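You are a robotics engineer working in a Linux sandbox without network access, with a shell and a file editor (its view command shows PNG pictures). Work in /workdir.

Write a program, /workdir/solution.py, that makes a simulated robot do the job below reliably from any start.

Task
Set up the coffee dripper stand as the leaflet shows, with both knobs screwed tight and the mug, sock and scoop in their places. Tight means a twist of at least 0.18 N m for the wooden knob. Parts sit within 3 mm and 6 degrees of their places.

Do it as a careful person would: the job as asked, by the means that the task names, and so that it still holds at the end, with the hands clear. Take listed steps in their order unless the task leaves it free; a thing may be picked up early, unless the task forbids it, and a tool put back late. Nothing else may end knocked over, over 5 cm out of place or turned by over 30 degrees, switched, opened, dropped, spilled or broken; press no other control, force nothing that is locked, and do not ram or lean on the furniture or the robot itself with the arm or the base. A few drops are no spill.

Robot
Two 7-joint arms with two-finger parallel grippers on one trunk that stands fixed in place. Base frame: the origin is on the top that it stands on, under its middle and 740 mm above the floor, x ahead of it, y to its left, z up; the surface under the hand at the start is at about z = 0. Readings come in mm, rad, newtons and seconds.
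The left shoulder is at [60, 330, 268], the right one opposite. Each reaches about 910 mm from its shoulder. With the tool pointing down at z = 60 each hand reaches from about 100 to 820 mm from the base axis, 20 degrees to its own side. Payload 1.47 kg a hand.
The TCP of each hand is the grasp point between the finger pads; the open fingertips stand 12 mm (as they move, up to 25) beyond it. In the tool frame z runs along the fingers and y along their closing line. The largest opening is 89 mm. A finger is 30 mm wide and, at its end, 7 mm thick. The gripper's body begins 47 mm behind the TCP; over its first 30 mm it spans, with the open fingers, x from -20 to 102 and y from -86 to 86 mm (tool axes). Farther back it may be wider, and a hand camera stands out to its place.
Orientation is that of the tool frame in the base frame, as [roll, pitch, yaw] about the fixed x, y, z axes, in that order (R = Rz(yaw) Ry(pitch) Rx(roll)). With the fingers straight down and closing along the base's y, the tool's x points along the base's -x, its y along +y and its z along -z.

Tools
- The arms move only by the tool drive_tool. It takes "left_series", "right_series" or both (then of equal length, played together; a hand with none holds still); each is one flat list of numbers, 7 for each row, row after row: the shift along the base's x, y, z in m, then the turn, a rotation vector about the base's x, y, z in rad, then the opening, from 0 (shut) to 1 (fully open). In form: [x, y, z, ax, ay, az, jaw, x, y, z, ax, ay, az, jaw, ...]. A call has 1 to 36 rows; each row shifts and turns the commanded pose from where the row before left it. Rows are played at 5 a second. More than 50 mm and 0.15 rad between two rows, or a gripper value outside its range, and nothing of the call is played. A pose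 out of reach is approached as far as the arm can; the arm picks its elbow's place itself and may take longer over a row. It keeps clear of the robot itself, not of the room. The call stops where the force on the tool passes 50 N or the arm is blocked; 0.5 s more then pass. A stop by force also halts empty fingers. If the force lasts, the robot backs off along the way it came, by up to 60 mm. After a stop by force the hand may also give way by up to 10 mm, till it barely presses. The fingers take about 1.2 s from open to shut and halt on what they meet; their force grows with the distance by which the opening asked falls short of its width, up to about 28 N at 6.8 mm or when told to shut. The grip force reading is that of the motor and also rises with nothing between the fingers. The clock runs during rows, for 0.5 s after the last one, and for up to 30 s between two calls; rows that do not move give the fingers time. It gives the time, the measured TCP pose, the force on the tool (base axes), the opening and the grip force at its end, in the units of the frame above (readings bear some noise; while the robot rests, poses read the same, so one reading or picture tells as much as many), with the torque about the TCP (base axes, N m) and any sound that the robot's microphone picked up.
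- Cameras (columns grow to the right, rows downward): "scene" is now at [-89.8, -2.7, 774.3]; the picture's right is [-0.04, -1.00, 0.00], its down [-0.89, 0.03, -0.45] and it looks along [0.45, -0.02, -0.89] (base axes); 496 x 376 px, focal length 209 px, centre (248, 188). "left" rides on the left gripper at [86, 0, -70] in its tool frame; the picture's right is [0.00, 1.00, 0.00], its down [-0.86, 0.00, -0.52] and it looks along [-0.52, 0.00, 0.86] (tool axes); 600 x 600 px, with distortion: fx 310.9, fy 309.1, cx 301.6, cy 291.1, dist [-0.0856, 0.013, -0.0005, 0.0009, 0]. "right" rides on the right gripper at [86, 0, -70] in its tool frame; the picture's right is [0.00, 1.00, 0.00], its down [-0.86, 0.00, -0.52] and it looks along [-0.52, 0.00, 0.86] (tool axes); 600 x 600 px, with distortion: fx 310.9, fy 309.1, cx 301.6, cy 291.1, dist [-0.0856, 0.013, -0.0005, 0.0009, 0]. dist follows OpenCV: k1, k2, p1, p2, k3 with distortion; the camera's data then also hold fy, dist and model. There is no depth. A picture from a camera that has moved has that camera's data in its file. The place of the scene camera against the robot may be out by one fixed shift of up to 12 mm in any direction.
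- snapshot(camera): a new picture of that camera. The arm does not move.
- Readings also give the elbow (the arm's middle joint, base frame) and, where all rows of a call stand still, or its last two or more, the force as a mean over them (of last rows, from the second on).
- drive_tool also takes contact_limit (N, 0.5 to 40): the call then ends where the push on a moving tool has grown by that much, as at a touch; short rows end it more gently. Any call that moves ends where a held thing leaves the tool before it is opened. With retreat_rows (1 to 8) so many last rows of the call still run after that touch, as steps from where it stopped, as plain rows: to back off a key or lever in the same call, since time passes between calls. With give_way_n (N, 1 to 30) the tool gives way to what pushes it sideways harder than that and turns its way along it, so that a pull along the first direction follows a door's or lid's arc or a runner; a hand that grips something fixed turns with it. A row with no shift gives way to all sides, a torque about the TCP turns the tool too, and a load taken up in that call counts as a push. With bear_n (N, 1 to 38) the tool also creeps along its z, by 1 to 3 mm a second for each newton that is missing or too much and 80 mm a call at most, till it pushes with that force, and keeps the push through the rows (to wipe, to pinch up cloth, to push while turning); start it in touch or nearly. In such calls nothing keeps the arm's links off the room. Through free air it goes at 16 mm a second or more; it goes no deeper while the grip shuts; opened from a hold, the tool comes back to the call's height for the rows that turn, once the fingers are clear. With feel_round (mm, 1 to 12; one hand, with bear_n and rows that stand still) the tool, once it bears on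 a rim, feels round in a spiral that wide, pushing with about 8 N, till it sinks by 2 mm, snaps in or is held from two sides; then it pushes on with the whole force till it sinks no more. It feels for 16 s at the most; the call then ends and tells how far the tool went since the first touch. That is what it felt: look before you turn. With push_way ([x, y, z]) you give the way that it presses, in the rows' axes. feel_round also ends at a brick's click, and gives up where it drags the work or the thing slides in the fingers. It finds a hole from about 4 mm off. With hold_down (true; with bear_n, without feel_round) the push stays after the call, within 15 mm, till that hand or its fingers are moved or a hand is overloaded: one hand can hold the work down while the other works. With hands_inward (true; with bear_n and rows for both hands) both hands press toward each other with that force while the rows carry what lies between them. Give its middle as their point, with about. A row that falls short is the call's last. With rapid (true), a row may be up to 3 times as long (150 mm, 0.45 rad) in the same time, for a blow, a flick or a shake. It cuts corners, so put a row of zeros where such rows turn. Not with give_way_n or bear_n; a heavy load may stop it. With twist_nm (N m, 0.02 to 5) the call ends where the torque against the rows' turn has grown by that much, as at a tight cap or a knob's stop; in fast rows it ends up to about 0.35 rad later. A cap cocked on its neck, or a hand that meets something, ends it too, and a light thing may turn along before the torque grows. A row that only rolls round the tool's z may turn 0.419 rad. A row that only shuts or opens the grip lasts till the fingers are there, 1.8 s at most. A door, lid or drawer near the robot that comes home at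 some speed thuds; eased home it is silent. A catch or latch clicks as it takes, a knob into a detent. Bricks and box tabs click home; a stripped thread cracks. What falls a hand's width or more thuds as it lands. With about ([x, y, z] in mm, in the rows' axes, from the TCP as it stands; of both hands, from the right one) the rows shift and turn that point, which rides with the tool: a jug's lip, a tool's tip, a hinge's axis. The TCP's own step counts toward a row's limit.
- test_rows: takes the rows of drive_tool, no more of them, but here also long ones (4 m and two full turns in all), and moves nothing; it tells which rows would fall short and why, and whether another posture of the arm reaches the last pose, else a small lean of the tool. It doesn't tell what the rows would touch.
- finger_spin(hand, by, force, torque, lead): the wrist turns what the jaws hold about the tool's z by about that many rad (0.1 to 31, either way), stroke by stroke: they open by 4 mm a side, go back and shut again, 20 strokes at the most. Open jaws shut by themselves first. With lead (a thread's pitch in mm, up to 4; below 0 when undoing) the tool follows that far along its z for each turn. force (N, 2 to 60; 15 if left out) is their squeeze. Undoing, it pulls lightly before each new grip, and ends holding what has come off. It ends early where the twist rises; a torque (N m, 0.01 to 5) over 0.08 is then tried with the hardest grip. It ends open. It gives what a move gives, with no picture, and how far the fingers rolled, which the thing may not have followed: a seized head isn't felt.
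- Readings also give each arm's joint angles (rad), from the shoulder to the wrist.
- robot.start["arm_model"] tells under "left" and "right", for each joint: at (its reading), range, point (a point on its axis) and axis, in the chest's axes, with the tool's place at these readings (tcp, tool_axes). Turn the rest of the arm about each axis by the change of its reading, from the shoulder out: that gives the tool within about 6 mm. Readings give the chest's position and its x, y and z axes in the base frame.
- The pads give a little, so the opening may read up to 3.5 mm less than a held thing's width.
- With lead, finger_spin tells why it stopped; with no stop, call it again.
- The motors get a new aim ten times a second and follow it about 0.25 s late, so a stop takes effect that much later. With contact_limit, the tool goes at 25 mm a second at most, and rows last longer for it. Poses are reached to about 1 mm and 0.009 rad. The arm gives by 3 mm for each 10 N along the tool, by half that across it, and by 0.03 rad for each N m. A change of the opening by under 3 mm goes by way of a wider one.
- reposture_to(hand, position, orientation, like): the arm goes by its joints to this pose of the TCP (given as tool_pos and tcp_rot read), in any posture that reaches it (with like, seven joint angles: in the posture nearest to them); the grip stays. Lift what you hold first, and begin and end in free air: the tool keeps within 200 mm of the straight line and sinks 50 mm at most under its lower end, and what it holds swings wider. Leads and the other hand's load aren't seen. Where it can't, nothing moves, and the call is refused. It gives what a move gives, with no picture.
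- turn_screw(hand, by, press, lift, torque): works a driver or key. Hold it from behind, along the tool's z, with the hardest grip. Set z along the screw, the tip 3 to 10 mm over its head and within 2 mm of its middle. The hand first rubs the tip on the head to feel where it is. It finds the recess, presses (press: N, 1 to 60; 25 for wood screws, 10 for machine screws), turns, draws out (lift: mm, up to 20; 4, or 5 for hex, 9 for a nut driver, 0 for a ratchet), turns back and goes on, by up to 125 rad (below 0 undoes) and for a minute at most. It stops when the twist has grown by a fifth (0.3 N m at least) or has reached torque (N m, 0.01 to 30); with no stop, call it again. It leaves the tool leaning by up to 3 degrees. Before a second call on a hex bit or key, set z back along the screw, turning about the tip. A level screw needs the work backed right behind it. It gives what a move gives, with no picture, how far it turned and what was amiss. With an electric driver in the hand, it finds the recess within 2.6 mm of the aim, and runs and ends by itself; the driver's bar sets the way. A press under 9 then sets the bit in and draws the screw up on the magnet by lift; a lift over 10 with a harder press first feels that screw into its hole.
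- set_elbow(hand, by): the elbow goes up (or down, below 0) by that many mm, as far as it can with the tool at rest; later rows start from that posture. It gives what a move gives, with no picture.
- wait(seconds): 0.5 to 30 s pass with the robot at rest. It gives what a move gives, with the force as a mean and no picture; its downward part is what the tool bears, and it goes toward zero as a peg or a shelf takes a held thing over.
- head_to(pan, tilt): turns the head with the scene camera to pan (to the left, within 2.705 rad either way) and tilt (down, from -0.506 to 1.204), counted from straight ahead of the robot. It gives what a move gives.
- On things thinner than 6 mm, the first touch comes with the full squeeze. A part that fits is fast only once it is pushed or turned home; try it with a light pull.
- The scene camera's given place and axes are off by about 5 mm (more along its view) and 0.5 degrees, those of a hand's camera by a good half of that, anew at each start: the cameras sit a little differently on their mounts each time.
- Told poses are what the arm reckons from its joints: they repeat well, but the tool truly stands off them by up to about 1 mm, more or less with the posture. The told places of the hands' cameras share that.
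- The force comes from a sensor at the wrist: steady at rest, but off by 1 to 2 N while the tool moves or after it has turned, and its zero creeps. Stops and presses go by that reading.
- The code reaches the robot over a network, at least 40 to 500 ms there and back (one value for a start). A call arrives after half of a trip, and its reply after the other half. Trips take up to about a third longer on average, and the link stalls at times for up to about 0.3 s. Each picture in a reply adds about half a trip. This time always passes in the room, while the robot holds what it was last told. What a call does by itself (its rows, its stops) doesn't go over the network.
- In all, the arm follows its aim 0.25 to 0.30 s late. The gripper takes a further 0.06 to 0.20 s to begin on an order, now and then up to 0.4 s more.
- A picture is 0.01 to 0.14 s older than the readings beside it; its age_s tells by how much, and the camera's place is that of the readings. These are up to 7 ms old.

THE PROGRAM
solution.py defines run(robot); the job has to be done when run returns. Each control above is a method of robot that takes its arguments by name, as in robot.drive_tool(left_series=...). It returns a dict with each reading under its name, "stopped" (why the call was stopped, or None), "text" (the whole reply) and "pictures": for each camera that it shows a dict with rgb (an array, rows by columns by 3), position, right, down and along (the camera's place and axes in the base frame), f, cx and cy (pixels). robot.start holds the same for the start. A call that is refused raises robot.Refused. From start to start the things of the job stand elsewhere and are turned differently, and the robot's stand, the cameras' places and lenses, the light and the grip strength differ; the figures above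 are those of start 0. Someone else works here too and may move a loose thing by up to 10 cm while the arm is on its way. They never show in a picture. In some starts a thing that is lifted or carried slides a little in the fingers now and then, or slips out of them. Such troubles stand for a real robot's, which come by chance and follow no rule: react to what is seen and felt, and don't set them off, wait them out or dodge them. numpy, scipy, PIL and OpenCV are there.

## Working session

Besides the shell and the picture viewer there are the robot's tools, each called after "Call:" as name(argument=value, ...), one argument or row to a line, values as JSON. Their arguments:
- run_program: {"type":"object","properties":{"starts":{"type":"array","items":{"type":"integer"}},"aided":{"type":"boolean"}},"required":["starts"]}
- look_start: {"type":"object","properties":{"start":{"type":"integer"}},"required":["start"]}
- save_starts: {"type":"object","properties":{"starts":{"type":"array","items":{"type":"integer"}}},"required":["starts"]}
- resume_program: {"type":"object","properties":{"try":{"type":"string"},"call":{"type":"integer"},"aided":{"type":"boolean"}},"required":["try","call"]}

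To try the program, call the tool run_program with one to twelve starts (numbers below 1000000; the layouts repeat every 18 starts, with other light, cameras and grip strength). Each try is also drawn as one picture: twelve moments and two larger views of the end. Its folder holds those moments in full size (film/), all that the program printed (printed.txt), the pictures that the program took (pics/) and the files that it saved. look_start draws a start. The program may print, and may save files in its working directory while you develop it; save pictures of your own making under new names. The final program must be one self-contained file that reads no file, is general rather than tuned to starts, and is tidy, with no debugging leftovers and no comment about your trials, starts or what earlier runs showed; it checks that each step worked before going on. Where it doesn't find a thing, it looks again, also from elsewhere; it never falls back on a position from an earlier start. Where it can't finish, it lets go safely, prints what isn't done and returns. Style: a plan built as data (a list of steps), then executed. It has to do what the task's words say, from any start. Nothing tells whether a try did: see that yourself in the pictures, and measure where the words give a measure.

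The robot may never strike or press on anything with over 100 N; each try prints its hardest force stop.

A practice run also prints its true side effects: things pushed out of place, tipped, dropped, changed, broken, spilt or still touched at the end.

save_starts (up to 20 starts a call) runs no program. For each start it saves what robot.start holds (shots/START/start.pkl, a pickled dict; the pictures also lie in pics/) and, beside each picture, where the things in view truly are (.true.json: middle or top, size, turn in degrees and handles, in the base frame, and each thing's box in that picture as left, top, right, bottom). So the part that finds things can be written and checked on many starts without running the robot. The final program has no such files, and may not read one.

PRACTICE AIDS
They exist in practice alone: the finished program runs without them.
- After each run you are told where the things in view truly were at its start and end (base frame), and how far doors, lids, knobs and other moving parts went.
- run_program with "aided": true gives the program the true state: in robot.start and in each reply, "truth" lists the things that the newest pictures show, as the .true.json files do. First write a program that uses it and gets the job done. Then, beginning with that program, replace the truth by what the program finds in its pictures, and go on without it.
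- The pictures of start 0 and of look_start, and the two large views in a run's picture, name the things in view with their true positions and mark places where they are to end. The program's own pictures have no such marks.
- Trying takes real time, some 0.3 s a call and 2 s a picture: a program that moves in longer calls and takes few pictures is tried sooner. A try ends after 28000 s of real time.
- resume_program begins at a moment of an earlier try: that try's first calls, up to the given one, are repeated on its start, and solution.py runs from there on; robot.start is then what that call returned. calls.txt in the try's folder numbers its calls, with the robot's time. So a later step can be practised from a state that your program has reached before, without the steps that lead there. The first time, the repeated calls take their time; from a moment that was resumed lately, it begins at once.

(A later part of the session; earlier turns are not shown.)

```bash
cd /workdir; cat src/80_work.py
```

```text
# ---------------------------------------------------------------------------------------------------------- the job

@dataclass(eq=False)
class Step:
    """One step of the leaflet. Steps of the same stage may be taken in either order.

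    seat is the part's pose in the base's frame, depth how far it goes into or over its supports, and play how wide a
    mark that is to hit. When it is lowered, and pushed with `press` N if it sticks, it has to land less than `lands` mm
    above its seat. It is then screwed down to a `twist` of so many N m. If it has a front, it may be put in up to
    `askew` degrees off and be turned in its seat.
    """
    stage: int
    title: str
    part: str
    seat: np.ndarray
    depth: float
    supports: tuple = ()
    play: float = 1.2
    lands: float = 2.5
    press: float = 0.0
    twist: float = 0.0
    askew: int = 0


POST_FOOT = BASE_HEIGHT - TENON
TOP_LEVEL = POST_FOOT + SHOULDER_HEIGHT + TOP_HEIGHT
STUD_LEFT = STUD_TIP - SHOULDER_HEIGHT - TOP_HEIGHT

PLAN = [
    Step(1, "mug into the recess", "mug", shift(0, POST_Y, 18) @ turn(2, 241), 4, play=2.4, askew=60),
    Step(2, "left post into its socket", "post A", shift(-POST_X, POST_Y, POST_FOOT), TENON, press=15),
    Step(2, "right post into its socket", "post B", shift(POST_X, POST_Y, POST_FOOT), TENON, press=15),
    Step(3, "top over the studs", "top", shift(0, POST_Y, TOP_LEVEL - TOP_HEIGHT), STUD_LEFT + TOP_HEIGHT,
         supports=("post A", "post B")),
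    Step(4, "left knob screwed tight", "knob A", shift(-POST_X, POST_Y, TOP_LEVEL), STUD_LEFT, supports=("post A",),
         lands=7.2, twist=0.18),
    Step(4, "right knob screwed tight", "knob B", shift(POST_X, POST_Y, TOP_LEVEL), STUD_LEFT, supports=("post B",),
         lands=7.2, twist=0.18),
    Step(5, "sock into the top", "sock", shift(0, POST_Y, TOP_LEVEL), 80, supports=("top",), play=2.4, lands=4, askew=45),
    Step(6, "scoop into its hole", "scoop", shift(*SCOOP_HOLE, 6), 16, play=1.6, lands=5, press=8, askew=180),
]
SEATS = {step.part: step.seat for step in PLAN}

ROUNDS, FAILURES = 40, 14
LIGHTLY = 1.5
FINE_ANGLE, ALLOWED_ANGLE = 3.0, 5.5
ENOUGH_SIDES = 5
PITCH, SNUG, SPARE_TWIST = 1.0, 0.1, 0.12
FULL_STROKE, SHORT_STROKE = -200.0, -60.0
QUICK, GENTLE = 16.0, 1.7


def nudges(spacing):
    """Small sideways offsets on a honeycomb, from its middle outward."""
    points = [spacing * (a * direction(0) + b * direction(60))[:2] for a in range(-2, 3) for b in range(-2, 3)]
    return sorted((point for point in points if norm(point) < min(2.1 * spacing, 3.3)), key=norm)


def clear_of_table(tool, opening):
    """A pose of the tool, raised as far as it takes to keep the fingers off the table."""
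    balls = finger_balls(opening)
    return raised(tool, max((balls[:, 3] - apply(tool, balls[:, :3])[:, 2]).max(), 0))


class Hands:
    """Takes hold of things, puts them down and turns them. Keeps a list of tool poses at which that went wrong."""

    def __init__(self, body, eyes):
        self.body, self.eyes, self.world = body, eyes, body.world
        self.shunned = []

    def planner(self, thing):
        return Planner(self.world, thing, self.shunned)

    @contextmanager
    def trying(self, hand, tool):
        try:
            yield
        except Trouble:
            self.shunned.append((hand, tool))
            raise

    def take_stance(self, thing, hand, grasp, place, stroke=()):
        """Brings a hand before a place, or over it if it is loaded, with the other arm clear of all that follows."""
        planner = self.planner(thing)
        place.lift = planner.free_lift(place.pose) if thing.seat is None else LIFTS[0]
        if not thing.holder:
            self.body.set_opening(hand, min(self.body.jaw[hand] * FULL_OPENING, grasp.opening))
        for stance in itertools.islice(planner.stances(hand, grasp, place), 3):
            needed = [stance.backed, stance.lifted, stance.gripping, *planner.free_way(hand, grasp, stance, stroke)]
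            with suppress(Blocked):
                self.body.reach(hand, stance.lifted if thing.holder else stance.backed, needed)
                self.world.booked[hand] = needed
                return
        raise Blocked(f"the {hand} arm cannot get there with the {thing.name}")

    @contextmanager
    def fingers_round(self, thing, hand, grasp, stroke=()):
        """Brings the open fingers round a thing, if it is still there; unless they end holding it, they draw back."""
        body = self.body
        with self.trying(hand, thing.pose @ grasp.pose):
            self.take_stance(thing, hand, grasp, Place(thing.pose), stroke)
        body.set_opening(hand, grasp.opening)
        if not self.eyes.is_still_there(thing, hand, 8):
            raise Trouble(f"the {thing.name} is not where it was")
        tool = clear_of_table(thing.pose @ grasp.pose, grasp.opening)
        body.glide(hand, tool @ shift(z=-40))
        body.settle(hand, tool @ shift(z=-40), 0.8)
        try:
            if body.glide(hand, tool, contact_limit=TOUCH):
                body.glide(hand, self.world.tool[hand] @ shift(z=-1.5))
            if thing.seat is None and not self.eyes.is_still_there(thing, hand, 5):
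                raise Trouble(f"the {thing.name} is not where it was")
            with self.trying(hand, tool):
                if gap(self.world.tool[hand], tool)[0] > 4.5:
                    raise Trouble(f"the fingers met something on their way to the {thing.name}")
                yield
        finally:
            if not thing.holder:
                self.let_go(hand, grasp)

    def grip(self, thing, hand, grasp):
        self.body.set_opening(hand, 0)
        if abs(self.world.opening[hand] - grasp.width) > 4.5:
            raise Trouble(f"the fingers did not close on the {thing.name} as they should")

    def let_go(self, hand, grasp):
        load = self.world.load_of(hand)
        if load:
            load.holder = None
        self.body.set_opening(hand, grasp.opening)
        self.body.glide(hand, self.world.tool[hand] @ shift(z=-APPROACH), step=10)
        self.world.booked[hand] = []

    def pick(self, thing, leg):
        """Grips a thing and lifts it; if it does not come up as it should, it is put straight back."""
        world, hand = self.world, leg.hand
        with self.fingers_round(thing, hand, leg.grasp):
            self.grip(thing, hand, leg.grasp)
            gripping, in_tool = world.tool[hand], inverse(world.tool[hand]) @ thing.pose
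            thing.holder, thing.width = hand, world.opening[hand]
            thing.in_tool = shift(y=-apply(in_tool, leg.grasp.pose[:3, 3])[1]) @ in_tool
        try:
            with self.trying(hand, gripping):
                for lift in sorted({LIFTS[0], leg.start.lift}):
                    self.body.glide(hand, raised(gripping, lift), step=10)
        except Trouble:
            if thing.holder:
                self.land(thing, leg.grasp)
            raise

    def bring_over(self, thing, leg, stroke=()):
        self.take_stance(thing, leg.hand, replace(leg.grasp, pose=inverse(thing.in_tool)), leg.end, stroke)

    def land(self, thing, grasp):
        """Lowers a held thing straight down until it touches, and lets go of it."""
        hand, height = thing.holder, apply(thing.pose, thing.shape.corners)[:, 2].min()
        rest = raised(thing.pose, -height)
        self.body.glide(hand, raised(self.world.tool[hand], -height - 15), step=4, contact_limit=TOUCH)
        thing.holder, thing.pose = None, rest
        self.let_go(hand, grasp)

    def set_down(self, thing, leg):
        """Lays a held thing on a free spot of the table."""
        with self.trying(leg.hand, leg.end.pose @ inverse(thing.in_tool)):
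            self.bring_over(thing, leg)
        self.land(thing, leg.grasp)

    def put_away(self, thing):
        """Gets a thing out of the hand: onto a free spot, however it is held, or else straight down."""
        planner = self.planner(thing)
        for height in (0, 12, 25) if thing.width else (50, 25):
            leg = planner.first_leg([Place(raised(place.pose, height), final=True) for place in planner.resting_places()])
            with suppress(Trouble):
                if leg and thing.holder:
                    return self.set_down(thing, leg)
        if thing.holder:
            self.land(thing, planner.grasps[0])

    def lower(self, step, hand, tool, looks_in):
        """Lowers a held part until it is felt and seen to be in, trying a little to each side if it stands on a rim."""
        body = self.body

        def height():
            return self.world.tool[hand][2, 3] - tool[2, 3]

        for nudge in nudges(step.play):
            start = shift(*nudge, step.depth + 4) @ tool
            body.glide(hand, start)
            body.settle(hand, start)
            weight = body.weigh(hand) if step.twist else 0.0
            if not body.glide(hand, raised(start, -step.depth - 9), step=LIGHTLY, contact_limit=TOUCH):
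                return False
            if step.press and height() < step.depth - 0.5:
                body.play(hand, [np.zeros(6)] * 6, bear_n=step.press, push_way=[0, 0, -1])
            landed = height() < step.lands
            if landed and looks_in() or step.twist and self.has_caught(hand, weight):
                return True
            if landed:
                return False
            body.glide(hand, start, step=8)
        return False

    def has_caught(self, hand, weight):
        """Whether a knob has caught its thread: lifted a little, it then carries its post, and is lowered again."""
        self.body.glide(hand, raised(self.world.tool[hand], 4))
        if self.body.weigh(hand) < weight + 0.75:
            return False
        self.body.glide(hand, raised(self.world.tool[hand], -9), step=LIGHTLY, contact_limit=2 * TOUCH)
        return True

    def free_tools(self, thing, hand, grasp, stroke):
        """The tool's poses for as much of a thing's stroke as the arm is free to make from where it is."""
        tools = [pose @ inverse(thing.pose) @ self.world.tool[hand] for pose in stroke]
        mover = Mover(self.world, hand, grasp.opening, thing, seating=True)
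        return tools[:len(mover.free_way(self.world.joints[hand], tools))]

    def adjust(self, thing, target):
        """Without lifting a thing, shifts it to a pose and turns it toward that pose as far as one stroke gets."""
        before = thing.pose
        angle = heading((inverse(target) @ before)[:3, 0])
        stroke = shifting(before, target @ turn(2, angle)) + turning(target @ turn(2, angle), -angle)
        hand, grasp = self.planner(thing).turning_key(stroke)
        with self.fingers_round(thing, hand, grasp, stroke):
            self.grip(thing, hand, grasp)
            in_tool = inverse(self.world.tool[hand]) @ thing.pose
            tools = self.free_tools(thing, hand, grasp, [thing.pose @ inverse(before) @ pose for pose in stroke])
            jammed = self.body.glide(hand, *tools, step=6, contact_limit=JAMMED)
            self.world.put(thing, self.world.tool[hand] @ in_tool)
            if jammed or len(tools) < 2:
                raise Trouble(f"the {thing.name} cannot be moved that way")

    def shove(self, thing):
        """Pushes a thing that the fingers cannot get round over the table, toward where it has more room."""
        for stroke, pushes in self.planner(thing).shoves():
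            with suppress(Trouble):
                hand, push = Planner(self.world, thing, self.shunned, pushes).turning_key(stroke)
                with self.fingers_round(thing, hand, push, stroke):
                    self.body.glide(hand, *self.free_tools(thing, hand, push, stroke), step=6, contact_limit=JAMMED)
                    self.body.glide(hand, between(self.world.tool[hand], thing.pose @ push.pose, 0.1))
                return

    def screw_down(self, step, thing):
        """Turns a knob stroke by stroke until it is snug, then tightens it to well over the twist that is asked."""
        body, world, spare = self.body, self.world, SPARE_TWIST
        hand, grasp = self.planner(thing).turning_key(turning(thing.pose, FULL_STROKE))

        def stroke(most, pace, twist):
            """Grips, turns, lets loose and goes back; tells whether the knob resisted with that twist."""
            poses, start = turning(thing.pose, most), heading(world.tool[hand][:3, 0])
            arc, unloaded = most * len(self.free_tools(thing, hand, grasp, poses)) / len(poses), body.twist(hand)
            if arc > -30:
                raise Trouble(f"the {hand} arm has no room to turn the {thing.name}")
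            self.grip(thing, hand, grasp)
            resisted = body.roll(hand, arc, pace, twist_nm=twist + max(unloaded - body.twist(hand), 0))
            turned = wrap(heading(world.tool[hand][:3, 0]) - start - arc / 2) + arc / 2
            body.set_opening(hand, grasp.opening)
            world.put(thing, raised(thing.pose, max(PITCH * turned / 360, step.seat[2, 3] - thing.seat[2, 3])))
            body.roll(hand, -turned, QUICK)
            body.settle(hand, thing.pose @ grasp.pose, 0.8)
            return resisted

        with self.fingers_round(thing, hand, grasp, turning(thing.pose, FULL_STROKE)):
            for _ in range(40):
                if stroke(FULL_STROKE, QUICK, SNUG):
                    if stroke(SHORT_STROKE, GENTLE, step.twist + spare):
                        return
                    spare = max(0.7 * spare, 0.02)
            raise Trouble(f"the {thing.name} does not get tight")


class Worker:
    """Carries out the steps of the plan and keeps count of those that are done."""

    def __init__(self, robot):
        self.world = World()
        self.body = Body(robot, self.world)
        self.eyes = Eyes(self.body)
        self.hands = Hands(self.body, self.eyes)
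        self.done, self.tight, self.misses = set(), set(), 0
        self.tolerance = dict.fromkeys(PLAN, FINE_ANGLE)

    def persist(self, title, action):
        """Repeats an action, whatever went wrong in it, until it says that nothing is left to do."""
        failures = 0
        for _ in range(ROUNDS):
            self.world.booked = {hand: [] for hand in HANDS}
            try:
                if action():
                    return
            except Lost:
                raise
            except Trouble as trouble:
                print(f"{title}: {trouble}")
                failures += 1
                if failures == FAILURES:
                    break
                if isinstance(trouble, Blocked):
                    self.world.booked = {hand: [] for hand in HANDS}
                    self.body.spread_out()
        raise Trouble(f"{title}: out of attempts")

    def get_bearings(self):
        self.eyes.survey(self.eyes.find_room(), [thing for thing in self.world.things if thing.shape is not LEAFLET])
        self.persist("measuring the base", self.eyes.calibrate)

    def elbow_room(self, base_pose):
        """From how many sides a hand could get at the last part, with the base in a pose; none if a knob is cramped."""
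        with self.world.supposing():
            for step in PLAN:
                self.world[step.part].seat = step.seat
            self.world.put(self.world["base"], base_pose)
            if not all(Planner(self.world, self.world[step.part]).can_turn(-120) for step in PLAN if step.twist):
                return 0
            return Planner(self.world, self.world[PLAN[-1].part]).open_sides()

    def roomier_place(self, base):
        """A pose to slide the base to, if the hands would be too cramped where it lies."""
        best, most = None, self.elbow_room(base.pose) + 1
        for pose in self.hands.planner(base).slide_ends()[:120] if most < ENOUGH_SIDES else ():
            sides = self.elbow_room(pose)
            if sides > most:
                best, most = pose, sides
            if most > ENOUGH_SIDES:
                break
        return best

    def make_room(self):
        """Slides the base, while it is still empty, to where the hands will get at all of its seats."""
        base = self.world["base"]
        for _ in range(4):
            target = self.roomier_place(base)
            if target is None:
                break
            with suppress(Trouble):
                self.hands.adjust(base, target)
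            self.persist("looking at the base", lambda: self.eyes.inspect(base))

    def goal(self, step):
        """Where the part belongs: its seat on the base, following its supports as they truly stand."""
        base = self.world["base"].pose
        if not step.supports:
            return base @ step.seat
        if any(self.world[name].seat is None for name in step.supports):
            raise Lost(f"what is to carry the {step.part} is no longer in its place")
        due = np.array([(*SEATS[name][:2, 3], TOP_LEVEL) for name in step.supports])
        true = np.array([apply(self.world[name].seat @ inverse(SEATS[name]), point) for name, point in zip(step.supports, due)])
        return base @ shift(*(true - due).mean(0)[:2]) @ step.seat @ turn(2, heading(true[-1] - true[0]))

    def misfit(self, step):
        """How a part stands off its goal: sideways and upward in mm, tilted and turned in degrees."""
        off = inverse(self.goal(step)) @ self.world[step.part].pose
        return norm(off[:2, 3]), off[2, 3], tilt_of(off), heading(off[:3, 0])

    def sits(self, step):
        sideways, upward, tilt, _ = self.misfit(step)
        return sideways < 4.5 and upward < step.lands + 0.7 and tilt < 7.5

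    def stands_true(self, step):
        """Whether a part that can lean or turn in its seat is upright and faces the right way."""
        _, _, tilt, yaw = self.misfit(step)
        return not step.askew or max(1.4 * tilt, abs(yaw)) <= self.tolerance[step]

    def settled(self, step):
        """The pose that a part has in its seat, given how far it is turned and, if it screws, how high it stands."""
        _, upward, _, yaw = self.misfit(step)
        yaw = yaw if step.askew or step.twist else 90 * round(yaw / 90)
        return self.goal(step) @ shift(z=np.clip(upward, 0, step.lands) * bool(step.twist)) @ turn(2, yaw)

    def square_up(self):
        """Sets right the record of any part of the frame that was last measured further off than its seat allows."""
        for step in PLAN:
            if self.world[step.part] in self.world.frame():
                sideways, _, tilt, _ = self.misfit(step)
                if sideways > 2.5 or tilt > 2:
                    self.world.put(self.world[step.part], self.settled(step))

    def next_leg(self, step, thing):
        """The first carry on the best way of a thing to the seat of a step, or None."""
        goal, planner = self.goal(step), self.hands.planner(thing)
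        places = [Place(goal @ twin, final=True) for twin in thing.shape.twins]
        places += [Place(goal @ turn(2, yaw), True, LEG_COST + abs(yaw) / 60)
                   for yaw in range(-step.askew, step.askew + 1, 15) if yaw]
        leg = planner.first_leg(places)
        if leg is None or leg.cost > 3.5 * LEG_COST:
            leg = planner.first_leg(places + planner.resting_places())
        return leg

    def easiest_order(self, steps):
        """Orders the steps of a stage, and shares out its like parts, so that the arms have the least trouble."""
        parts, options = [self.world[step.part] for step in steps], []
        if len(steps) < 2 or any(part.seat is not None for part in parts):
            return steps
        for part in parts:
            self.persist(f"looking at the {part.name}", lambda: self.eyes.inspect(part))
        for order, shares in itertools.product(itertools.permutations(steps), itertools.permutations(parts)):
            cost = 0.0
            with self.world.supposing():
                for step, part in zip(order, shares):
                    leg = self.next_leg(step, part)
                    cost += leg.cost if leg else 100
                    part.pose = self.goal(step)
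            options.append((cost, order, shares))
        _, order, shares = min(options, key=lambda option: option[0])
        for step, part in zip(order, shares):
            part.name = step.part
        return order

    def carry_out(self, step):
        """Gets a step done; if something fell meanwhile, the earlier steps are looked over and mended."""
        if step not in self.done:
            self.persist(step.title, lambda: self.advance(step))
        if self.world.shaken:
            self.world.shaken, earlier = False, [other for other in PLAN if other in self.done]
            self.review(earlier)
            for other in earlier:
                self.carry_out(other)

    def advance(self, step):
        """Does the next thing that a step needs, and tells whether the step is done by that."""
        thing = self.world[step.part]
        self.square_up()
        try:
            if thing.seat is None:
                self.carry(step, thing)
            elif step.twist and thing not in self.tight:
                self.hands.screw_down(step, thing)
                self.tight.add(thing)
            elif not self.stands_true(step):
                if abs(self.misfit(step)[3]) < 10:
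                    self.tolerance[step] = min(self.tolerance[step] + 0.7, ALLOWED_ANGLE)
                self.hands.adjust(thing, self.goal(step))
        finally:
            if thing.seat is not None and thing.pose is not None:
                self.check(step, [] if step.askew else [self.eyes.picture(hand) for hand in HANDS])
        return step in self.done

    def carry(self, step, thing):
        if thing.holder and (not thing.width or self.misses >= 3):
            self.hands.put_away(thing)
        if not thing.holder:
            self.misses = 0
            self.eyes.inspect(thing)
        leg = self.next_leg(step, thing)
        if leg is None:
            if thing.holder:
                self.hands.put_away(thing)
            else:
                self.hands.shove(thing)
            raise Trouble(f"no way was found to carry the {thing.name}")
        if not thing.holder:
            self.hands.pick(thing, leg)
        if leg.end.final:
            self.fit_in(step, thing, leg)
        else:
            self.hands.set_down(thing, leg)

    def fit_in(self, step, thing, leg):
        """Measures a held part over its seat and puts it in; it is let go only once it is felt and seen to sit."""
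        world, body, eyes, hands, hand = self.world, self.body, self.eyes, self.hands, leg.hand
        twin = inverse(self.goal(step)) @ leg.end.pose
        with hands.trying(hand, leg.end.pose @ inverse(thing.in_tool)):
            hands.bring_over(thing, leg, turning(leg.end.pose, SHORT_STROKE) if step.twist else ())
            if not eyes.measure_load(thing, apply(self.goal(step), (0, 0, step.depth * (thing.shape is not SOCK)))):
                thing.width = None
                raise Trouble(f"the {thing.name} cannot be made out in the hand")
        tool = self.goal(step) @ twin @ inverse(thing.in_tool)
        distance, angle = gap(world.tool[hand], raised(tool, leg.end.lift))
        if distance > 8 or angle > 6:
            raise Trouble(f"the {thing.name} has shifted in the fingers")
        body.glide(hand, raised(tool, leg.end.lift))
        try:
            with hands.trying(hand, tool):
                if not hands.lower(step, hand, tool, lambda: eyes.sees_load(thing) and self.sits(step)):
                    raise Trouble(f"the {thing.name} did not go in")
        except Trouble:
            self.misses += 1
            body.glide(hand, raised(world.tool[hand], tool[2, 3] + leg.end.lift - world.tool[hand][2, 3]), step=8)
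            raise
        if step.twist:
            tools = hands.free_tools(thing, hand, leg.grasp, turning(thing.pose, SHORT_STROKE))
            body.glide(hand, *[raised(pose, -0.07 * count) for count, pose in enumerate(tools)], twist_nm=SNUG)
        thing.seat = inverse(world["base"].pose) @ thing.pose
        hands.let_go(hand, leg.grasp)

    def measure_seated(self, step, views):
        """Measures the stand and a part in it; a part with a front is tried in all the ways that it might face."""
        thing = self.world[step.part]
        self.eyes.measure_frame(views)
        yaws = [6, -6, *range(15, 360, 30)] if step.askew else []
        return self.eyes.measure_on_stand(thing, views, [thing.pose @ turn(2, yaw) for yaw in yaws])

    def check(self, step, views):
        """Judges a seated part by some views, and by closer ones if there is any doubt, and records the verdict."""
        world, eyes, thing = self.world, self.eyes, self.world[step.part]
        self.done.discard(step)
        world.put(thing, self.settled(step))
        expected, support = thing.seat, self.measure_seated(step, views) if views else Support(0, 0)
        if not (support.confirms and self.sits(step) and self.stands_true(step)) or (
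                thing in self.tight and self.misfit(step)[1] > 1.5):
            world.put(thing, world["base"].pose @ expected)
            views = eyes.look_round(landmarks_of(thing), FROM_ABOVE if step.askew else FROM_THE_SIDE, [thing], 2)
            support = self.measure_seated(step, views or [eyes.picture(hand) for hand in HANDS])
        if support.denies and eyes.is_gone(thing, views):
            self.tight.discard(thing)
            eyes.find_again(thing, views)
            raise Trouble(f"the {thing.name} did not stay in its place")
        if support.confirms and not self.sits(step) and not step.twist:
            thing.seat = None
            raise Trouble(f"the {thing.name} does not sit well")
        _, upward, tilt, _ = self.misfit(step)
        if upward > 2:
            self.tight.discard(thing)
        if self.stands_true(step) and (thing in self.tight or not step.twist):
            self.done.add(step)
            self.tolerance[step] = ALLOWED_ANGLE
        if tilt < FINE_ANGLE / 1.4 or not step.askew:
            world.put(thing, self.settled(step))

    def review(self, steps):
        """Looks the stand over from several sides; tells whether all of some steps still hold."""
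        parts = [self.world[step.part] for step in steps]
        views = self.eyes.look_round(np.concatenate([landmarks_of(part)[:4] for part in parts]), FROM_AFAR, parts, 3)
        for step in steps:
            try:
                self.check(step, views)
            except Trouble as trouble:
                print(f"{step.title}: {trouble}")
        return self.done.issuperset(steps)

    def stand_back(self):
        """Puts down whatever is held and draws both arms away from the stand."""
        self.world.booked = {hand: [] for hand in HANDS}
        for thing in self.world.things:
            with suppress(Trouble):
                if thing.holder:
                    self.hands.put_away(thing)
        base = self.world["base"]
        for hand in HANDS if base.pose is not None else ():
            with suppress(Trouble):
                self.body.park(hand, lambda joints: -min(norm(tool_pose(hand, joints)[:2, 3] - base.centre[:2]), 350) / 100)


def run(robot):
    worker = Worker(robot)
    try:
        worker.get_bearings()
        worker.make_room()
        for _ in range(3):
            for _, steps in itertools.groupby(PLAN, key=lambda step: step.stage):
                for step in worker.easiest_order(list(steps)):
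                    worker.carry_out(step)
            if worker.review(PLAN):
                break
    except Trouble as trouble:
        print(f"Giving up: {trouble}")
    finally:
        worker.stand_back()
    undone = [step.title for step in PLAN if step not in worker.done]
    print("Not done: " + "; ".join(undone) if undone else "The dripper stand is set up.")
```

```bash
cd /workdir; python3 build.py final; python3 -c "import ast;ast.parse(open('solution.py').read())"; cat src/30_parts.py src/70_planner.py
```

```text
# ----------------------------------------------------------------------------------------------------- the things

@dataclass
class Grasp:
    pose: np.ndarray
    width: float
    opening: float
    cost: float = 0.0
    for_turning: bool = False


def pinches(point, down, closing, reach, leans, width, opening, slide=12.0, cost=0.0, for_turning=False):
    """Grasps at a point, one pair for each lean; the lowest finger corner passes the point by `reach` along `down`."""
    point, down, closing = (np.array(v, float) for v in (point, down, closing))
    along, found = np.cross(closing, down), []
    for lean in leans:
        cos, sin = np.cos(np.radians(lean)), np.sin(np.radians(lean))
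        approach = down * cos + along * sin
        tcp = point - down * (tip_reach(width) * cos + 16 * abs(sin) - reach) - along * slide * sin
        for y in (closing, -closing):
            pose = make_pose(tcp, np.c_[np.cross(y, approach), y, approach])
            found.append(Grasp(pose, width, opening, cost + abs(lean) / 100, for_turning))
    return found


class Shape:
    """A kind of thing in its own frame: what it looks like, how it can lie on a table and where it can be held.

    pieces maps a colour to convex solids, and holes are cut out of them. It is laid out on one of the directions in
    downs or stood at one of the heights, and may fall on those in falls. twins are the poses in which it is the same,
    lookalikes those that only a close look tells apart. In a close look, at least the share `crisp` of its outline shows.
    """

    def __init__(self, pieces, holes=(), downs=(-Z,), heights=(), falls=(), twins=(), lookalikes=(), spins=False,
                 crisp=0.5, balls=(), grasps=()):
        self.solids = [solid for solids in pieces.values() for solid in solids]
        self.colours = [colour for colour, solids in pieces.items() for _ in solids]
        self.holes, self.grasps, self.spins, self.crisp = list(holes), list(grasps), spins, crisp
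        self.twins = [turn(2, yaw) for yaw in range(0, 360, 30)] if spins else [np.eye(4), *twins]
        self.lookalikes = list(lookalikes)
        self.balls = np.concatenate(balls) if len(balls) else np.zeros((0, 4))
        self.corners = np.concatenate([solid.corners for solid in self.solids])
        self.centre = (self.corners.min(0) + self.corners.max(0)) / 2
        self.radius = norm(self.corners - self.centre, axis=1).max()
        self.rests = [self.resting_on(np.array(down, float)) for down in (*downs, *falls)]
        self.starts = self.rests[:len(downs)] + [shift(z=height) for height in heights]
        self.lies = self.starts + self.rests[len(downs):]
        self.dots, self.normals, self.dot_colours, self.dot_area = self.sprinkle(700)
        edges = [(*edge, colour, isinstance(piece, Hole)) for piece, colour in itertools.zip_longest(
            self.solids + self.holes, self.colours, fillvalue=self.colours[0]) for edge in piece.edges()]
        self.edge_ends, self.edge_faces, self.edge_away, self.edge_colours, self.edge_is_rim = map(np.array, zip(*edges))

    def resting_on(self, down):
        faces = ConvexHull(self.corners).equations
        face = faces[np.argmax(faces[:, :3] @ down)]
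        return make_pose((0, 0, -face[3]), Rotation.align_vectors([-Z], [face[:3]])[0].as_matrix())

    def sprinkle(self, count):
        """Points spread evenly over the outer surface, with their normals, colours and the area that each stands for."""
        triangles, normals, owners = [], [], []
        for index, solid in enumerate(self.solids):
            hull = ConvexHull(solid.corners)
            triangles += list(solid.corners[hull.simplices])
            normals += list(hull.equations[:, :3])
            owners += [index] * len(hull.simplices)
        triangles = np.array(triangles)
        areas = norm(np.cross(triangles[:, 1] - triangles[:, 0], triangles[:, 2] - triangles[:, 0]), axis=1) / 2
        pick, depth, side = evenly_spread(count).T
        chosen = np.searchsorted(np.cumsum(areas), pick * areas.sum())
        shares = np.c_[1 - depth ** 0.5, depth ** 0.5 * (1 - side), depth ** 0.5 * side]
        dots = np.einsum("nk,nkj->nj", shares, triangles[chosen])
        normals = np.array(normals)[chosen]
        keep = np.ones(count, bool)
        for solid in self.solids:
            keep &= ~solid.contains(dots + 0.5 * normals)
        for hole in self.holes:
            keep &= ~hole.contains(dots - 0.5 * normals)
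        colours = np.array(self.colours)[np.array(owners)[chosen]]
        return dots[keep], normals[keep], colours[keep], areas.sum() / count

    def distance(self, points):
        distance = np.min([solid.distance(points) for solid in self.solids], axis=0)
        for hole in self.holes:
            distance = np.maximum(distance, -hole.distance(points))
        return distance

    def first_hit(self, origin, rays):
        """The least t at which origin + t * ray is inside the material."""
        spans = [hole.crossing(origin, rays) for hole in self.holes]
        first = np.full(len(rays), np.inf)
        for solid in self.solids:
            enter, leave = solid.crossing(origin, rays)
            for hole_enter, hole_leave in spans:
                enter = np.where((hole_enter <= enter + 1e-6) & (enter <= hole_leave), hole_leave, enter)
            first = np.where((enter < leave - 1e-6) & (leave > 0), np.minimum(first, enter), first)
        return first


class Hole(Solid):
    """A convex cut between two rims; each rim is an edge that cameras can see, unless it is marked as faint."""

    def __init__(self, mouth, floor, through=False, faint=False):
        outward = unit(mouth.mean(0) - floor.mean(0))
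        super().__init__(np.r_[mouth + 30 * outward, mouth, floor - 30 * through * outward], round_=len(mouth) > 4)
        self.rims = [] if faint else [mouth, floor] if through else [mouth]

    def edges(self):
        always_shown = np.array([[0, 0, 0, 1.0], [0, 0, 0, -1.0]])
        return [(np.array([start, end]), always_shown, rim.mean(0) - (start + end) / 2)
                for rim in self.rims for start, end in zip(rim, np.roll(rim, 1, 0))]


def bevelled(half, z, bevel=1.0):
    return [(x, y, z) for x, y in quartered([(half, half - bevel), (half - bevel, half)])]


def round_grasps(point, azimuths, reach, leans, width, opening, **options):
    """Pinches from above across a thing that is round about its z."""
    return [grasp for azimuth in azimuths
            for grasp in pinches(point, -Z, direction(azimuth), reach, leans, width, opening, **options)]


POST_X, POST_Y, BASE_HEIGHT, TOP_HEIGHT = 68.0, 5.0, 22.0, 14.0
TENON, SHOULDER_HEIGHT, STUD_TIP = 15.0, 200.0, 222.0
SCOOP_HOLE = (68.0, -44.0)

BASE = Shape(
    {"red wood": [box((-95, 95), (-65, 65), (0, BASE_HEIGHT))]},
    holes=[Hole(square(6.65, BASE_HEIGHT, x, POST_Y), square(6.65, 5, x, POST_Y)) for x in (-POST_X, POST_X)] + [
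        Hole(ring(5.4, BASE_HEIGHT, *SCOOP_HOLE, 16), ring(5.4, 6, *SCOOP_HOLE, 16)),
        Hole(ring(30.75, BASE_HEIGHT, 0, POST_Y), ring(30.75, 18, 0, POST_Y), faint=True)],
    lookalikes=[turn(2, 180)], crisp=0.8,
    balls=[ball_row((-88, y, 11), (88, y, 11), 15, 9) for y in (-58, 58)]
    + [ball_row((x, -46, 11), (x, 46, 11), 8, 9) for x in (-88, 88)],
    grasps=[grasp for y, width in ((48.4, 33.2), (-43.4, 43.2))
            for grasp in pinches((0, y, BASE_HEIGHT), -Z, Y, 3.7, (0,), width, width + 17, for_turning=True)])

MUG = Shape(
    {"blue": [lathe([(25.5, 0), (28.5, 3), (28.5, 66)]), rod((28, 0, 55), (46.2, 0, 55), 2.5),
              rod((48.4, 0, 53), (48.4, 0, 22), 2.5), rod((28, 0, 17), (46.2, 0, 20), 2.5)]},
    holes=[Hole(ring(26, 66), ring(26, 3), faint=True)],
    falls=[(0.5, 0.87, 0), (0.5, -0.87, 0), Z], lookalikes=[turn(2, yaw) for yaw in range(24, 360, 24)], crisp=0.68,
    balls=[np.c_[ring(19, z, count=8), np.full(8, 10)] for z in (10, 33, 56)] + [ball_row((45, 0, 22), (45, 0, 52), 3, 8)],
    grasps=round_grasps((0, 0, 48), (60, 75, 90, 105, 120), 10, (0, 20, -20, 45, -45), 57, 82, for_turning=True)
    + [grasp for side in (57, -57) for grasp in pinches(
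        (0, 0, 36), direction(side), direction(side + 90), 10, (0, 30, -30, 55, -55), 57, 82, cost=1)])

POST = Shape(
    {"light wood": [Solid(bevelled(10, TENON) + bevelled(10, SHOULDER_HEIGHT)),
                    Solid(bevelled(5.8, 0, 0.5) + bevelled(6.5, 1, 0.5) + bevelled(6.5, TENON, 0.5))],
     "brass": [lathe([(3, SHOULDER_HEIGHT), (3, STUD_TIP)], count=16)]},
    downs=[X], twins=[turn(2, angle) for angle in (90, 180, 270)], lookalikes=[shift(z=215) @ turn(1, 180)], crisp=0.85,
    balls=[ball_row((0, 0, 25), (0, 0, 190), 12, 11), ball_row((0, 0, 7), (0, 0, 215), 2, 7)],
    grasps=[grasp for side in (0, 90, 180, 270) for off in (0, 22, -22, 42, -42, 62, -62, 78, -78) for grasp in pinches(
        (0, 0, 113 + off), direction(side), direction(side + 90), 8.5, (0, 15, 30, 45, -20) if abs(off) < 50 else (0, 30),
        20, 40, cost=abs(off) / 25 + 3 * (abs(off) > 50))])

TOP = Shape(
    {"red wood": [prism(quartered([(88, 12), (86, 17), (81, 19)]), (0, TOP_HEIGHT)),
                  prism(quartered([(47, 19), (26, 45.5)]), (0, TOP_HEIGHT))]},
    holes=[Hole(ring(r, TOP_HEIGHT, x, count=n), ring(r, 0, x, count=n), through=True)
           for r, x, n in ((30, 0, 32), (3.65, POST_X, 12), (3.65, -POST_X, 12))],
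    twins=[turn(2, 180)], crisp=0.72,
    balls=[ball_row((-79, y, 7), (79, y, 7), 10, 9) for y in (-11, 11)] + [np.c_[ring(39, 7, count=14), np.full(14, 9)]],
    grasps=[grasp for side in (1, -1) for grasp in pinches((0, side * 35.7, 7), -Z, Y, 5.5, (0,), 20.6, 36)]
    + [grasp for side in (1, -1) for grasp in pinches((side * 66, 0, 7), -Z, Y, 5.5, (0, 20, -20, 40, -40), 38, 54, cost=1.5)])

KNOB = Shape(
    {"red wood": [lathe([(11.5, 0), (13.8, 3), (13.8, 19), (11, 25)], count=24)]},
    holes=[Hole(ring(3.2, 0, count=12), ring(3.2, 9, count=12)), Hole(ring(10.8, 25, count=24), ring(10.8, 24.9, count=24))],
    falls=[X, Z], spins=True, crisp=0.55, balls=[ball_row((0, 0, 12.5), (0, 0, 12.5), 1, 12.5)],
    grasps=round_grasps((0, 0, 12.5), range(0, 180, 30), 5.5, (0,), 27.5, 46, for_turning=True)
    + round_grasps((0, 0, 12.5), range(0, 180, 30), 9, (18, -18), 27.5, 46, cost=1.5)
    + round_grasps((0, 0, 12.5), range(0, 180, 45), 11, (45, -45), 27.5, 50, slide=25, cost=2)
    + pinches((0, 0, 12.5), Z, Y, 11, (45, -45), 27.5, 50, slide=25))

SOCK = Shape(
    {"cloth": [lathe([(36, 0), (37, 1.5), (37, 3.5), (36, 5)]), lathe([(28, 0), (15, -68), (5, -80)])],
     "light wood": [rod((0, -50, 9), (0, -95, 9), 7, 16)]},
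    holes=[Hole(ring(27, 5), ring(13, -66), faint=True)],
    downs=[(0.89, -0.33, -0.31), (-0.89, -0.33, -0.31)], heights=(92, 81), falls=[Z],
    lookalikes=[turn(2, 139), turn(2, -139)], crisp=0.72,
    balls=[np.c_[ring(33, 3, count=12), np.full(12, 5)], ball_row((0, -45, 9), (0, -88, 9), 4, 7),
           [(0, 0, -12, 26), (0, 0, -35, 21), (0, 0, -55, 17), (0, 0, -68, 12)]],
    grasps=[grasp for roll in (0, 20, -20, 40, -40, 55, -55, 70, -70, 85, -85, 180) for grasp in pinches(
        (0, -71, 9), apply(turn(1, roll), -Z), apply(turn(1, roll), X), 8, (0, 20, -20, 40, -40), 14, 34,
        cost=abs(roll) / 200, for_turning=True)]
    + [grasp for side in (-45, -20, 5, 175, 200, 225) for grasp in pinches(
        (0, 0, -44), direction(side), direction(side + 90), 12, (0, 18, -18, 36, -36), 44, 66, slide=0, cost=3)])

BOWL = shift(z=94) @ turn(0, -90)
SCOOP = Shape(
    {"light wood": [lathe([(3, 0), (5, 2.5), (5, 80)], count=16), lathe([(17, -10), (17, -2), (15.5, 5), (12, 10)], BOWL)]},
    holes=[Hole(apply(BOWL, ring(13.8, -10)), apply(BOWL, ring(10, 6))),
           Hole(apply(BOWL, ring(10.8, 10)), apply(BOWL, ring(10.8, 9.9)))],
    downs=[(0, -1, -0.07), (0, 1, -0.07)], lookalikes=[turn(2, 180)], crisp=0.8,
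    balls=[ball_row((0, 0, 5), (0, 0, 72), 7, 5), [(x, 0, 94 + z, 10) for x in (-6, 6) for z in (-6, 6)]],
    grasps=[grasp for side in (1, -1) for grasp in pinches((0, 0, 94), side * Y, X, 7, (0, 20, -20, 35, -35, 50, -50), 34, 52,
                                                           slide=16)]
    + [grasp for side in (1, -1) for z in (62, 45) for grasp in pinches(
        (0, 0, z), side * Y, X, 6, (0, 20, -20, 35, -35), 10, 28, cost=1.5)]
    + [grasp for side in range(0, 360, 20) for grasp in pinches(
        (0, 0, 55), direction(side), direction(side + 90), 17, (15, 30, 40), 10, 30, slide=0, cost=0.3, for_turning=True)])

BEAKER = Shape({"clay": [lathe([(31, 0), (34.5, 6), (34.5, 92)])]}, holes=[Hole(ring(30, 92), ring(30, 6), faint=True)],
               spins=True)

BLOCK = Shape({"red wood": [box((-30, 30), (-30, 30), (0, 26))]})

SHEET, SHEET_HALF = shift(y=-96.5) @ turn(0, -30) @ shift(z=153), np.array([210.0, 153.0])
LEAFLET = Shape({"paper": [box((-210, 210), (0, 3), (-153, 153), SHEET)]}, downs=(), heights=(0,))
LEAFLET_PROP = [box((-210, 210), (-60, 97), (0, 40)), box((-210, 210), (0, 97), (0, 160)),
                box((-210, 210), (40, 70), (0, 262))]


@dataclass(eq=False)
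class Thing:
    """A thing in the room, and once it sits on the base its pose on that, the seat.

    While a hand holds it, in_tool is its pose in that hand's tool frame and width the fingers' opening; width is None
    once it is no longer known how it hangs in them.
    """
    name: str
    shape: Shape
    pose: np.ndarray = None
    holder: str = None
    in_tool: np.ndarray = None
    width: float = None
    seat: np.ndarray = None

    @property
    def centre(self):
        return apply(self.pose, self.shape.centre)

    @property
    def pivot(self):
        """The point, in its own frame, about which it is apt to turn."""
        return self.shape.centre if self.seat is None else np.zeros(3)


# ------------------------------------------------------------------------------------- choosing how to carry a thing

LIFTS, SHOVE = (25.0, 45.0, 70.0, 100.0, 130.0, 170.0), 95.0
LEG_COST, USUAL_STRAIN, SHUNNED = 3.0, 1.0, 3.0


@dataclass(eq=False)
class Place:
    """A pose in which a thing can be left, and how far it has to rise from there to be free of everything."""
    pose: np.ndarray
    final: bool = False
    cost: float = 0.0
    lift: float = None


@dataclass
class Stance:
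    """An arm's postures at a place: drawn back along its fingers, at the grasp, and with the thing lifted."""
    strain: float
    backed: np.ndarray
    gripping: np.ndarray
    lifted: np.ndarray


@dataclass
class Leg:
    """One carry of a thing, by one hand in one grasp, with the cost of the whole way that it begins."""
    hand: str
    grasp: Grasp
    start: Place
    end: Place
    cost: float


class Planner:
    """Finds the fewest and easiest carries that bring a thing to one of its goals, by way of other places if need be.

    A key is a hand with a grasp. `shunned` lists (hand, tool pose) where something went wrong before.
    """

    def __init__(self, world, thing, shunned=(), grasps=None):
        self.world, self.thing, self.shunned, self.movers = world, thing, shunned, {}
        self.grasps = [grasp for grasp in grasps or thing.shape.grasps if self.suits(grasp)]
        if thing.holder:
            width = world.opening[thing.holder]
            self.grasps.insert(0, Grasp(inverse(thing.in_tool), width, min(width + 18, FULL_OPENING)))
        self.keys = list(itertools.product(HANDS, self.grasps))
        self.key_costs = np.array([LEG_COST + grasp.cost for _, grasp in self.keys])

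    def suits(self, grasp):
        """Whether the open hand gets round the thing itself."""
        balls = np.r_[finger_balls(grasp.opening), palm_balls(grasp.opening)]
        points = np.array([apply(grasp.pose @ shift(z=-back), balls[:, :3]) for back in (0, 12, 24)])
        return (self.thing.shape.distance(points) - balls[:, 3]).min() > 1

    def mover(self, hand, opening):
        if (hand, opening) not in self.movers:
            self.movers[hand, opening] = Mover(self.world, hand, opening, self.thing, seating=True, alone=True)
        return self.movers[hand, opening]

    def free_lift(self, pose):
        balls = self.thing.shape.balls
        room = self.mover("left", 0).room(np.array([apply(raised(pose, lift), balls[:, :3]) for lift in LIFTS]), balls[:, 3])
        return next((lift for lift, left in zip(LIFTS, room) if left > 8), LIFTS[1])

    def guesses(self, place):
        """For each key at a place: what it costs the hand to get in there, and a guess at the arm's strain."""
        if place.lift is None:
            place.lift = self.free_lift(place.pose)
        tools, openings = np.array([place.pose @ grasp.pose for grasp in self.grasps]), np.array([g.opening for g in self.grasps])
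        cost = np.zeros(len(tools))
        for opening in set(openings):
            rows, mover = openings == opening, self.mover("left", opening)
            room = np.min([mover.hand_room(poses) for poses in (
                tools[rows], tools[rows] @ shift(z=-APPROACH / 2), tools[rows] @ shift(z=-APPROACH),
                raised(tools[rows], place.lift / 2), raised(tools[rows], place.lift))], axis=0)
            cost[rows] = np.where(room >= 0, 0.8 * (mover.hand_room(raised(tools[rows], 6)) < 5), np.inf)
        costs = {hand: cost + place.cost for hand in HANDS}
        for hand, tool in self.shunned:
            costs[hand] += SHUNNED * (norm(tools[:, :3] - tool[:3], axis=1) @ (100, 0, 100, 1) < 45)
        reach = np.array([norm(tools[:, :3, 3] - 247 * tools[:, :3, 2] - SHOULDER[hand], axis=1) for hand in HANDS])
        strain = np.where((reach > 120) & (reach < 715), USUAL_STRAIN + ((reach - 470) / 300) ** 2, np.inf)
        return np.ravel(list(costs.values())), strain.ravel()

    def stances(self, hand, grasp, place):
        """The ways in which an arm can work at a place, the most comfortable first."""
        tool, mover = place.pose @ grasp.pose, self.mover(hand, grasp.opening)
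        candidates, strains = mover.ranked_postures(tool)
        for joints, strain in list(zip(candidates, strains))[:30:6]:
            ends = [mover.straight_way(joints, end) for end in (tool @ shift(z=-APPROACH), raised(tool, place.lift))]
            if all(end is not None for end in ends):
                ends = np.array(ends)
                cramped = np.maximum(12 - mover.arm_room(ends), 0).sum() / 12 + 4 * max(0.3 - limit_margin(ends).min(), 0)
                yield Stance(strain + cramped, ends[0], joints, ends[1])

    def first_leg(self, places):
        """The first carry of the best way from where the thing is to a final one of the places, or None."""
        places = [Place(self.thing.pose), *places]
        (squeezes, strains), checked = np.swapaxes([self.guesses(place) for place in places], 0, 1), set()
        if self.thing.holder:
            squeezes[0] = 0
            strains[0] = [0 if hand == self.thing.holder and grasp is self.grasps[0] else np.inf for hand, grasp in self.keys]
            checked = {(0, key) for key in range(len(self.keys))}
        for _ in range(1500):
            cost, legs = cheapest_legs(squeezes + strains, self.key_costs, [place.final for place in places])
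            if legs is None:
                break
            unchecked = [(row, key) for start, key, end in legs for row in (start, end) if (row, key) not in checked]
            if not unchecked:
                start, key, end = legs[0]
                return Leg(*self.keys[key], places[start], places[end], cost)
            row, key = unchecked[0]
            strains[row, key] = next((stance.strain for stance in self.stances(*self.keys[key], places[row])), np.inf)
            checked.add((row, key))
        return None

    def free_way(self, hand, grasp, stance, stroke):
        """The postures in which a hand takes the thing along as much of a stroke, a list of poses, as it can."""
        return self.mover(hand, grasp.opening).free_way(stance.gripping, [pose @ grasp.pose for pose in stroke])

    def turning_stances(self):
        """(cost, hand, grasp, stance) for each key that can turn the thing where it is, the likeliest first."""
        place = Place(self.thing.pose, lift=LIFTS[0])
        squeezes, strains = self.guesses(place)
        for key in np.argsort(squeezes + strains + self.key_costs):
            hand, grasp = self.keys[key]
            if grasp.for_turning and np.isfinite(squeezes[key] + strains[key]):
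                for stance in itertools.islice(self.stances(hand, grasp, place), 1):
                    yield squeezes[key] + stance.strain + self.key_costs[key], hand, grasp, stance

    def turning_key(self, stroke):
        """The key that takes the thing furthest along a stroke with the least strain."""
        options = [(cost + 2 * len(stroke) / len(way), hand, grasp)
                   for cost, hand, grasp, stance in itertools.islice(self.turning_stances(), 60)
                   for way in [self.free_way(hand, grasp, stance, stroke)] if way]
        if not options:
            raise Trouble(f"no hand can get at the {self.thing.name} to turn it")
        return min(options, key=lambda option: option[0])[1:]

    def can_turn(self, angle):
        """Whether some hand can turn the thing by an angle in one stroke."""
        stroke = turning(self.thing.pose, angle)
        return any(len(self.free_way(*way, stroke)) == len(stroke) for _, *way in self.turning_stances())

    def open_sides(self):
        """From how many sides a hand can get at the thing to turn it."""
        return len({round(heading(grasp.pose[:3, 2])) for _, _, grasp, _ in self.turning_stances()})

    def sliding_room(self, poses):
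        """The room that the thing has, to other things and to the table's edge, in each of some poses."""
        balls = self.thing.shape.balls
        points = np.array([apply(pose, balls[:, :3]) for pose in poses])
        return np.minimum(self.mover("left", 0).room(points, balls[:, 3], floor=False),
                          self.world.inside_table(points).min(1) - 30)

    def slide_ends(self):
        """The poses to which the thing can be shifted over the table and then turned, the nearest first."""
        start, ends = self.thing.pose, []
        least = min(self.sliding_room([start])[0] - 0.5, 4)
        for distance, azimuth in [(0, 0), *itertools.product((35, 70, 110), range(0, 360, 30))]:
            shifted = shift(*distance * direction(azimuth)) @ start
            for angle in range(-125, 126, 25) if self.sliding_room(shifting(start, shifted)).min() >= least else ():
                if self.sliding_room(turning(shifted, angle)).min() >= least:
                    ends.append((distance + abs(angle), shifted @ turn(2, angle)))
        return [pose for _, pose in sorted(ends, key=lambda end: end[0])]

    def shoves(self):
        """(stroke, places of the shut fingers) for each way of pushing the thing along an axis, the roomiest first."""
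        thing, found = self.thing, []
        corners = apply(thing.pose, thing.shape.corners) - thing.centre
        lengthwise = heading(np.linalg.svd(corners[:, :2], full_matrices=False)[2][0])
        for azimuth in lengthwise + np.arange(0, 360, 90):
            stroke = shifting(thing.pose, shift(*SHOVE * direction(azimuth)) @ thing.pose)
            room = self.sliding_room([thing.pose, *stroke])
            behind = on_table(*thing.centre[:2], azimuth) @ shift(x=(corners @ direction(azimuth)).min() - 24)
            tools = [behind @ shift(0, aside, tip_reach(0) + 4) @ pointing_down(yaw)
                     for aside in (0, 7, -7) for yaw in range(0, 360, 90)]
            if room.min() > min(room[0], 0) - 3:
                found.append((room.mean(), stroke, [Grasp(inverse(thing.pose) @ tool, 0, 0, 0, True) for tool in tools]))
        return [way[1:] for way in sorted(found, key=lambda way: -way[0])]

    def resting_places(self):
        """For each way in which the thing can lie and face, the two best free spots of the table."""
        world, shape, places = self.world, self.thing.shape, []
        spots = np.array([(x, y, 0.0) for x in range(-100, 700, 40) for y in range(-450, 600, 40)])
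        spots = spots[world.inside_table(spots) > 60]
        awkward = np.max([np.abs(norm(spots - SHOULDER[hand], axis=1) - 560) for hand in HANDS], axis=0)
        up = -self.thing.in_tool[2, :3] if self.thing.holder else self.thing.pose[2, :3]
        rests = [max((rest @ twin for twin in shape.twins), key=lambda pose: round(pose[2, :3] @ up, 2)) for rest in shape.rests]
        for rest, yaw in itertools.product(rests, range(0, 360, 45)):
            pose = turn(2, yaw) @ shift(*-apply(rest, shape.centre)[:2]) @ rest
            points = spots[:, None] + apply(pose, shape.balls[:, :3])
            room = np.minimum(self.mover("left", 0).room(points, shape.balls[:, 3] + 20, floor=False) + 20,
                              world.inside_table(points).min(1) - 40)
            merit = np.where(room > 18, room - awkward / 8, -np.inf)
            for _ in range(2):
                if np.isfinite(merit.max()):
                    places.append(Place(shift(*spots[merit.argmax()]) @ pose))
                    merit[norm(spots - spots[merit.argmax()], axis=1) < 130] = -np.inf
        return places


def cheapest_legs(costs, key_costs, finals, most=3):
    """The cost and the list of (start row, key, end row) of the cheapest way from row 0 to a final row of the costs."""
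    totals = np.r_[0.0, np.full(len(costs) - 1, np.inf)]
    ways, best = [[] for _ in costs], (np.inf, None)
    for _ in range(most):
        picked = totals[:, None] + costs
        starts, placed = picked.argmin(0), picked.min(0) + key_costs + costs
        totals, keys = placed.min(1), placed.argmin(1)
        totals[0] = np.inf
        ways = [ways[starts[key]] + [(starts[key], key, row)] for row, key in enumerate(keys)]
        best = min([best] + [(totals[row], ways[row]) for row in np.flatnonzero(finals)], key=lambda entry: entry[0])
    return best
```

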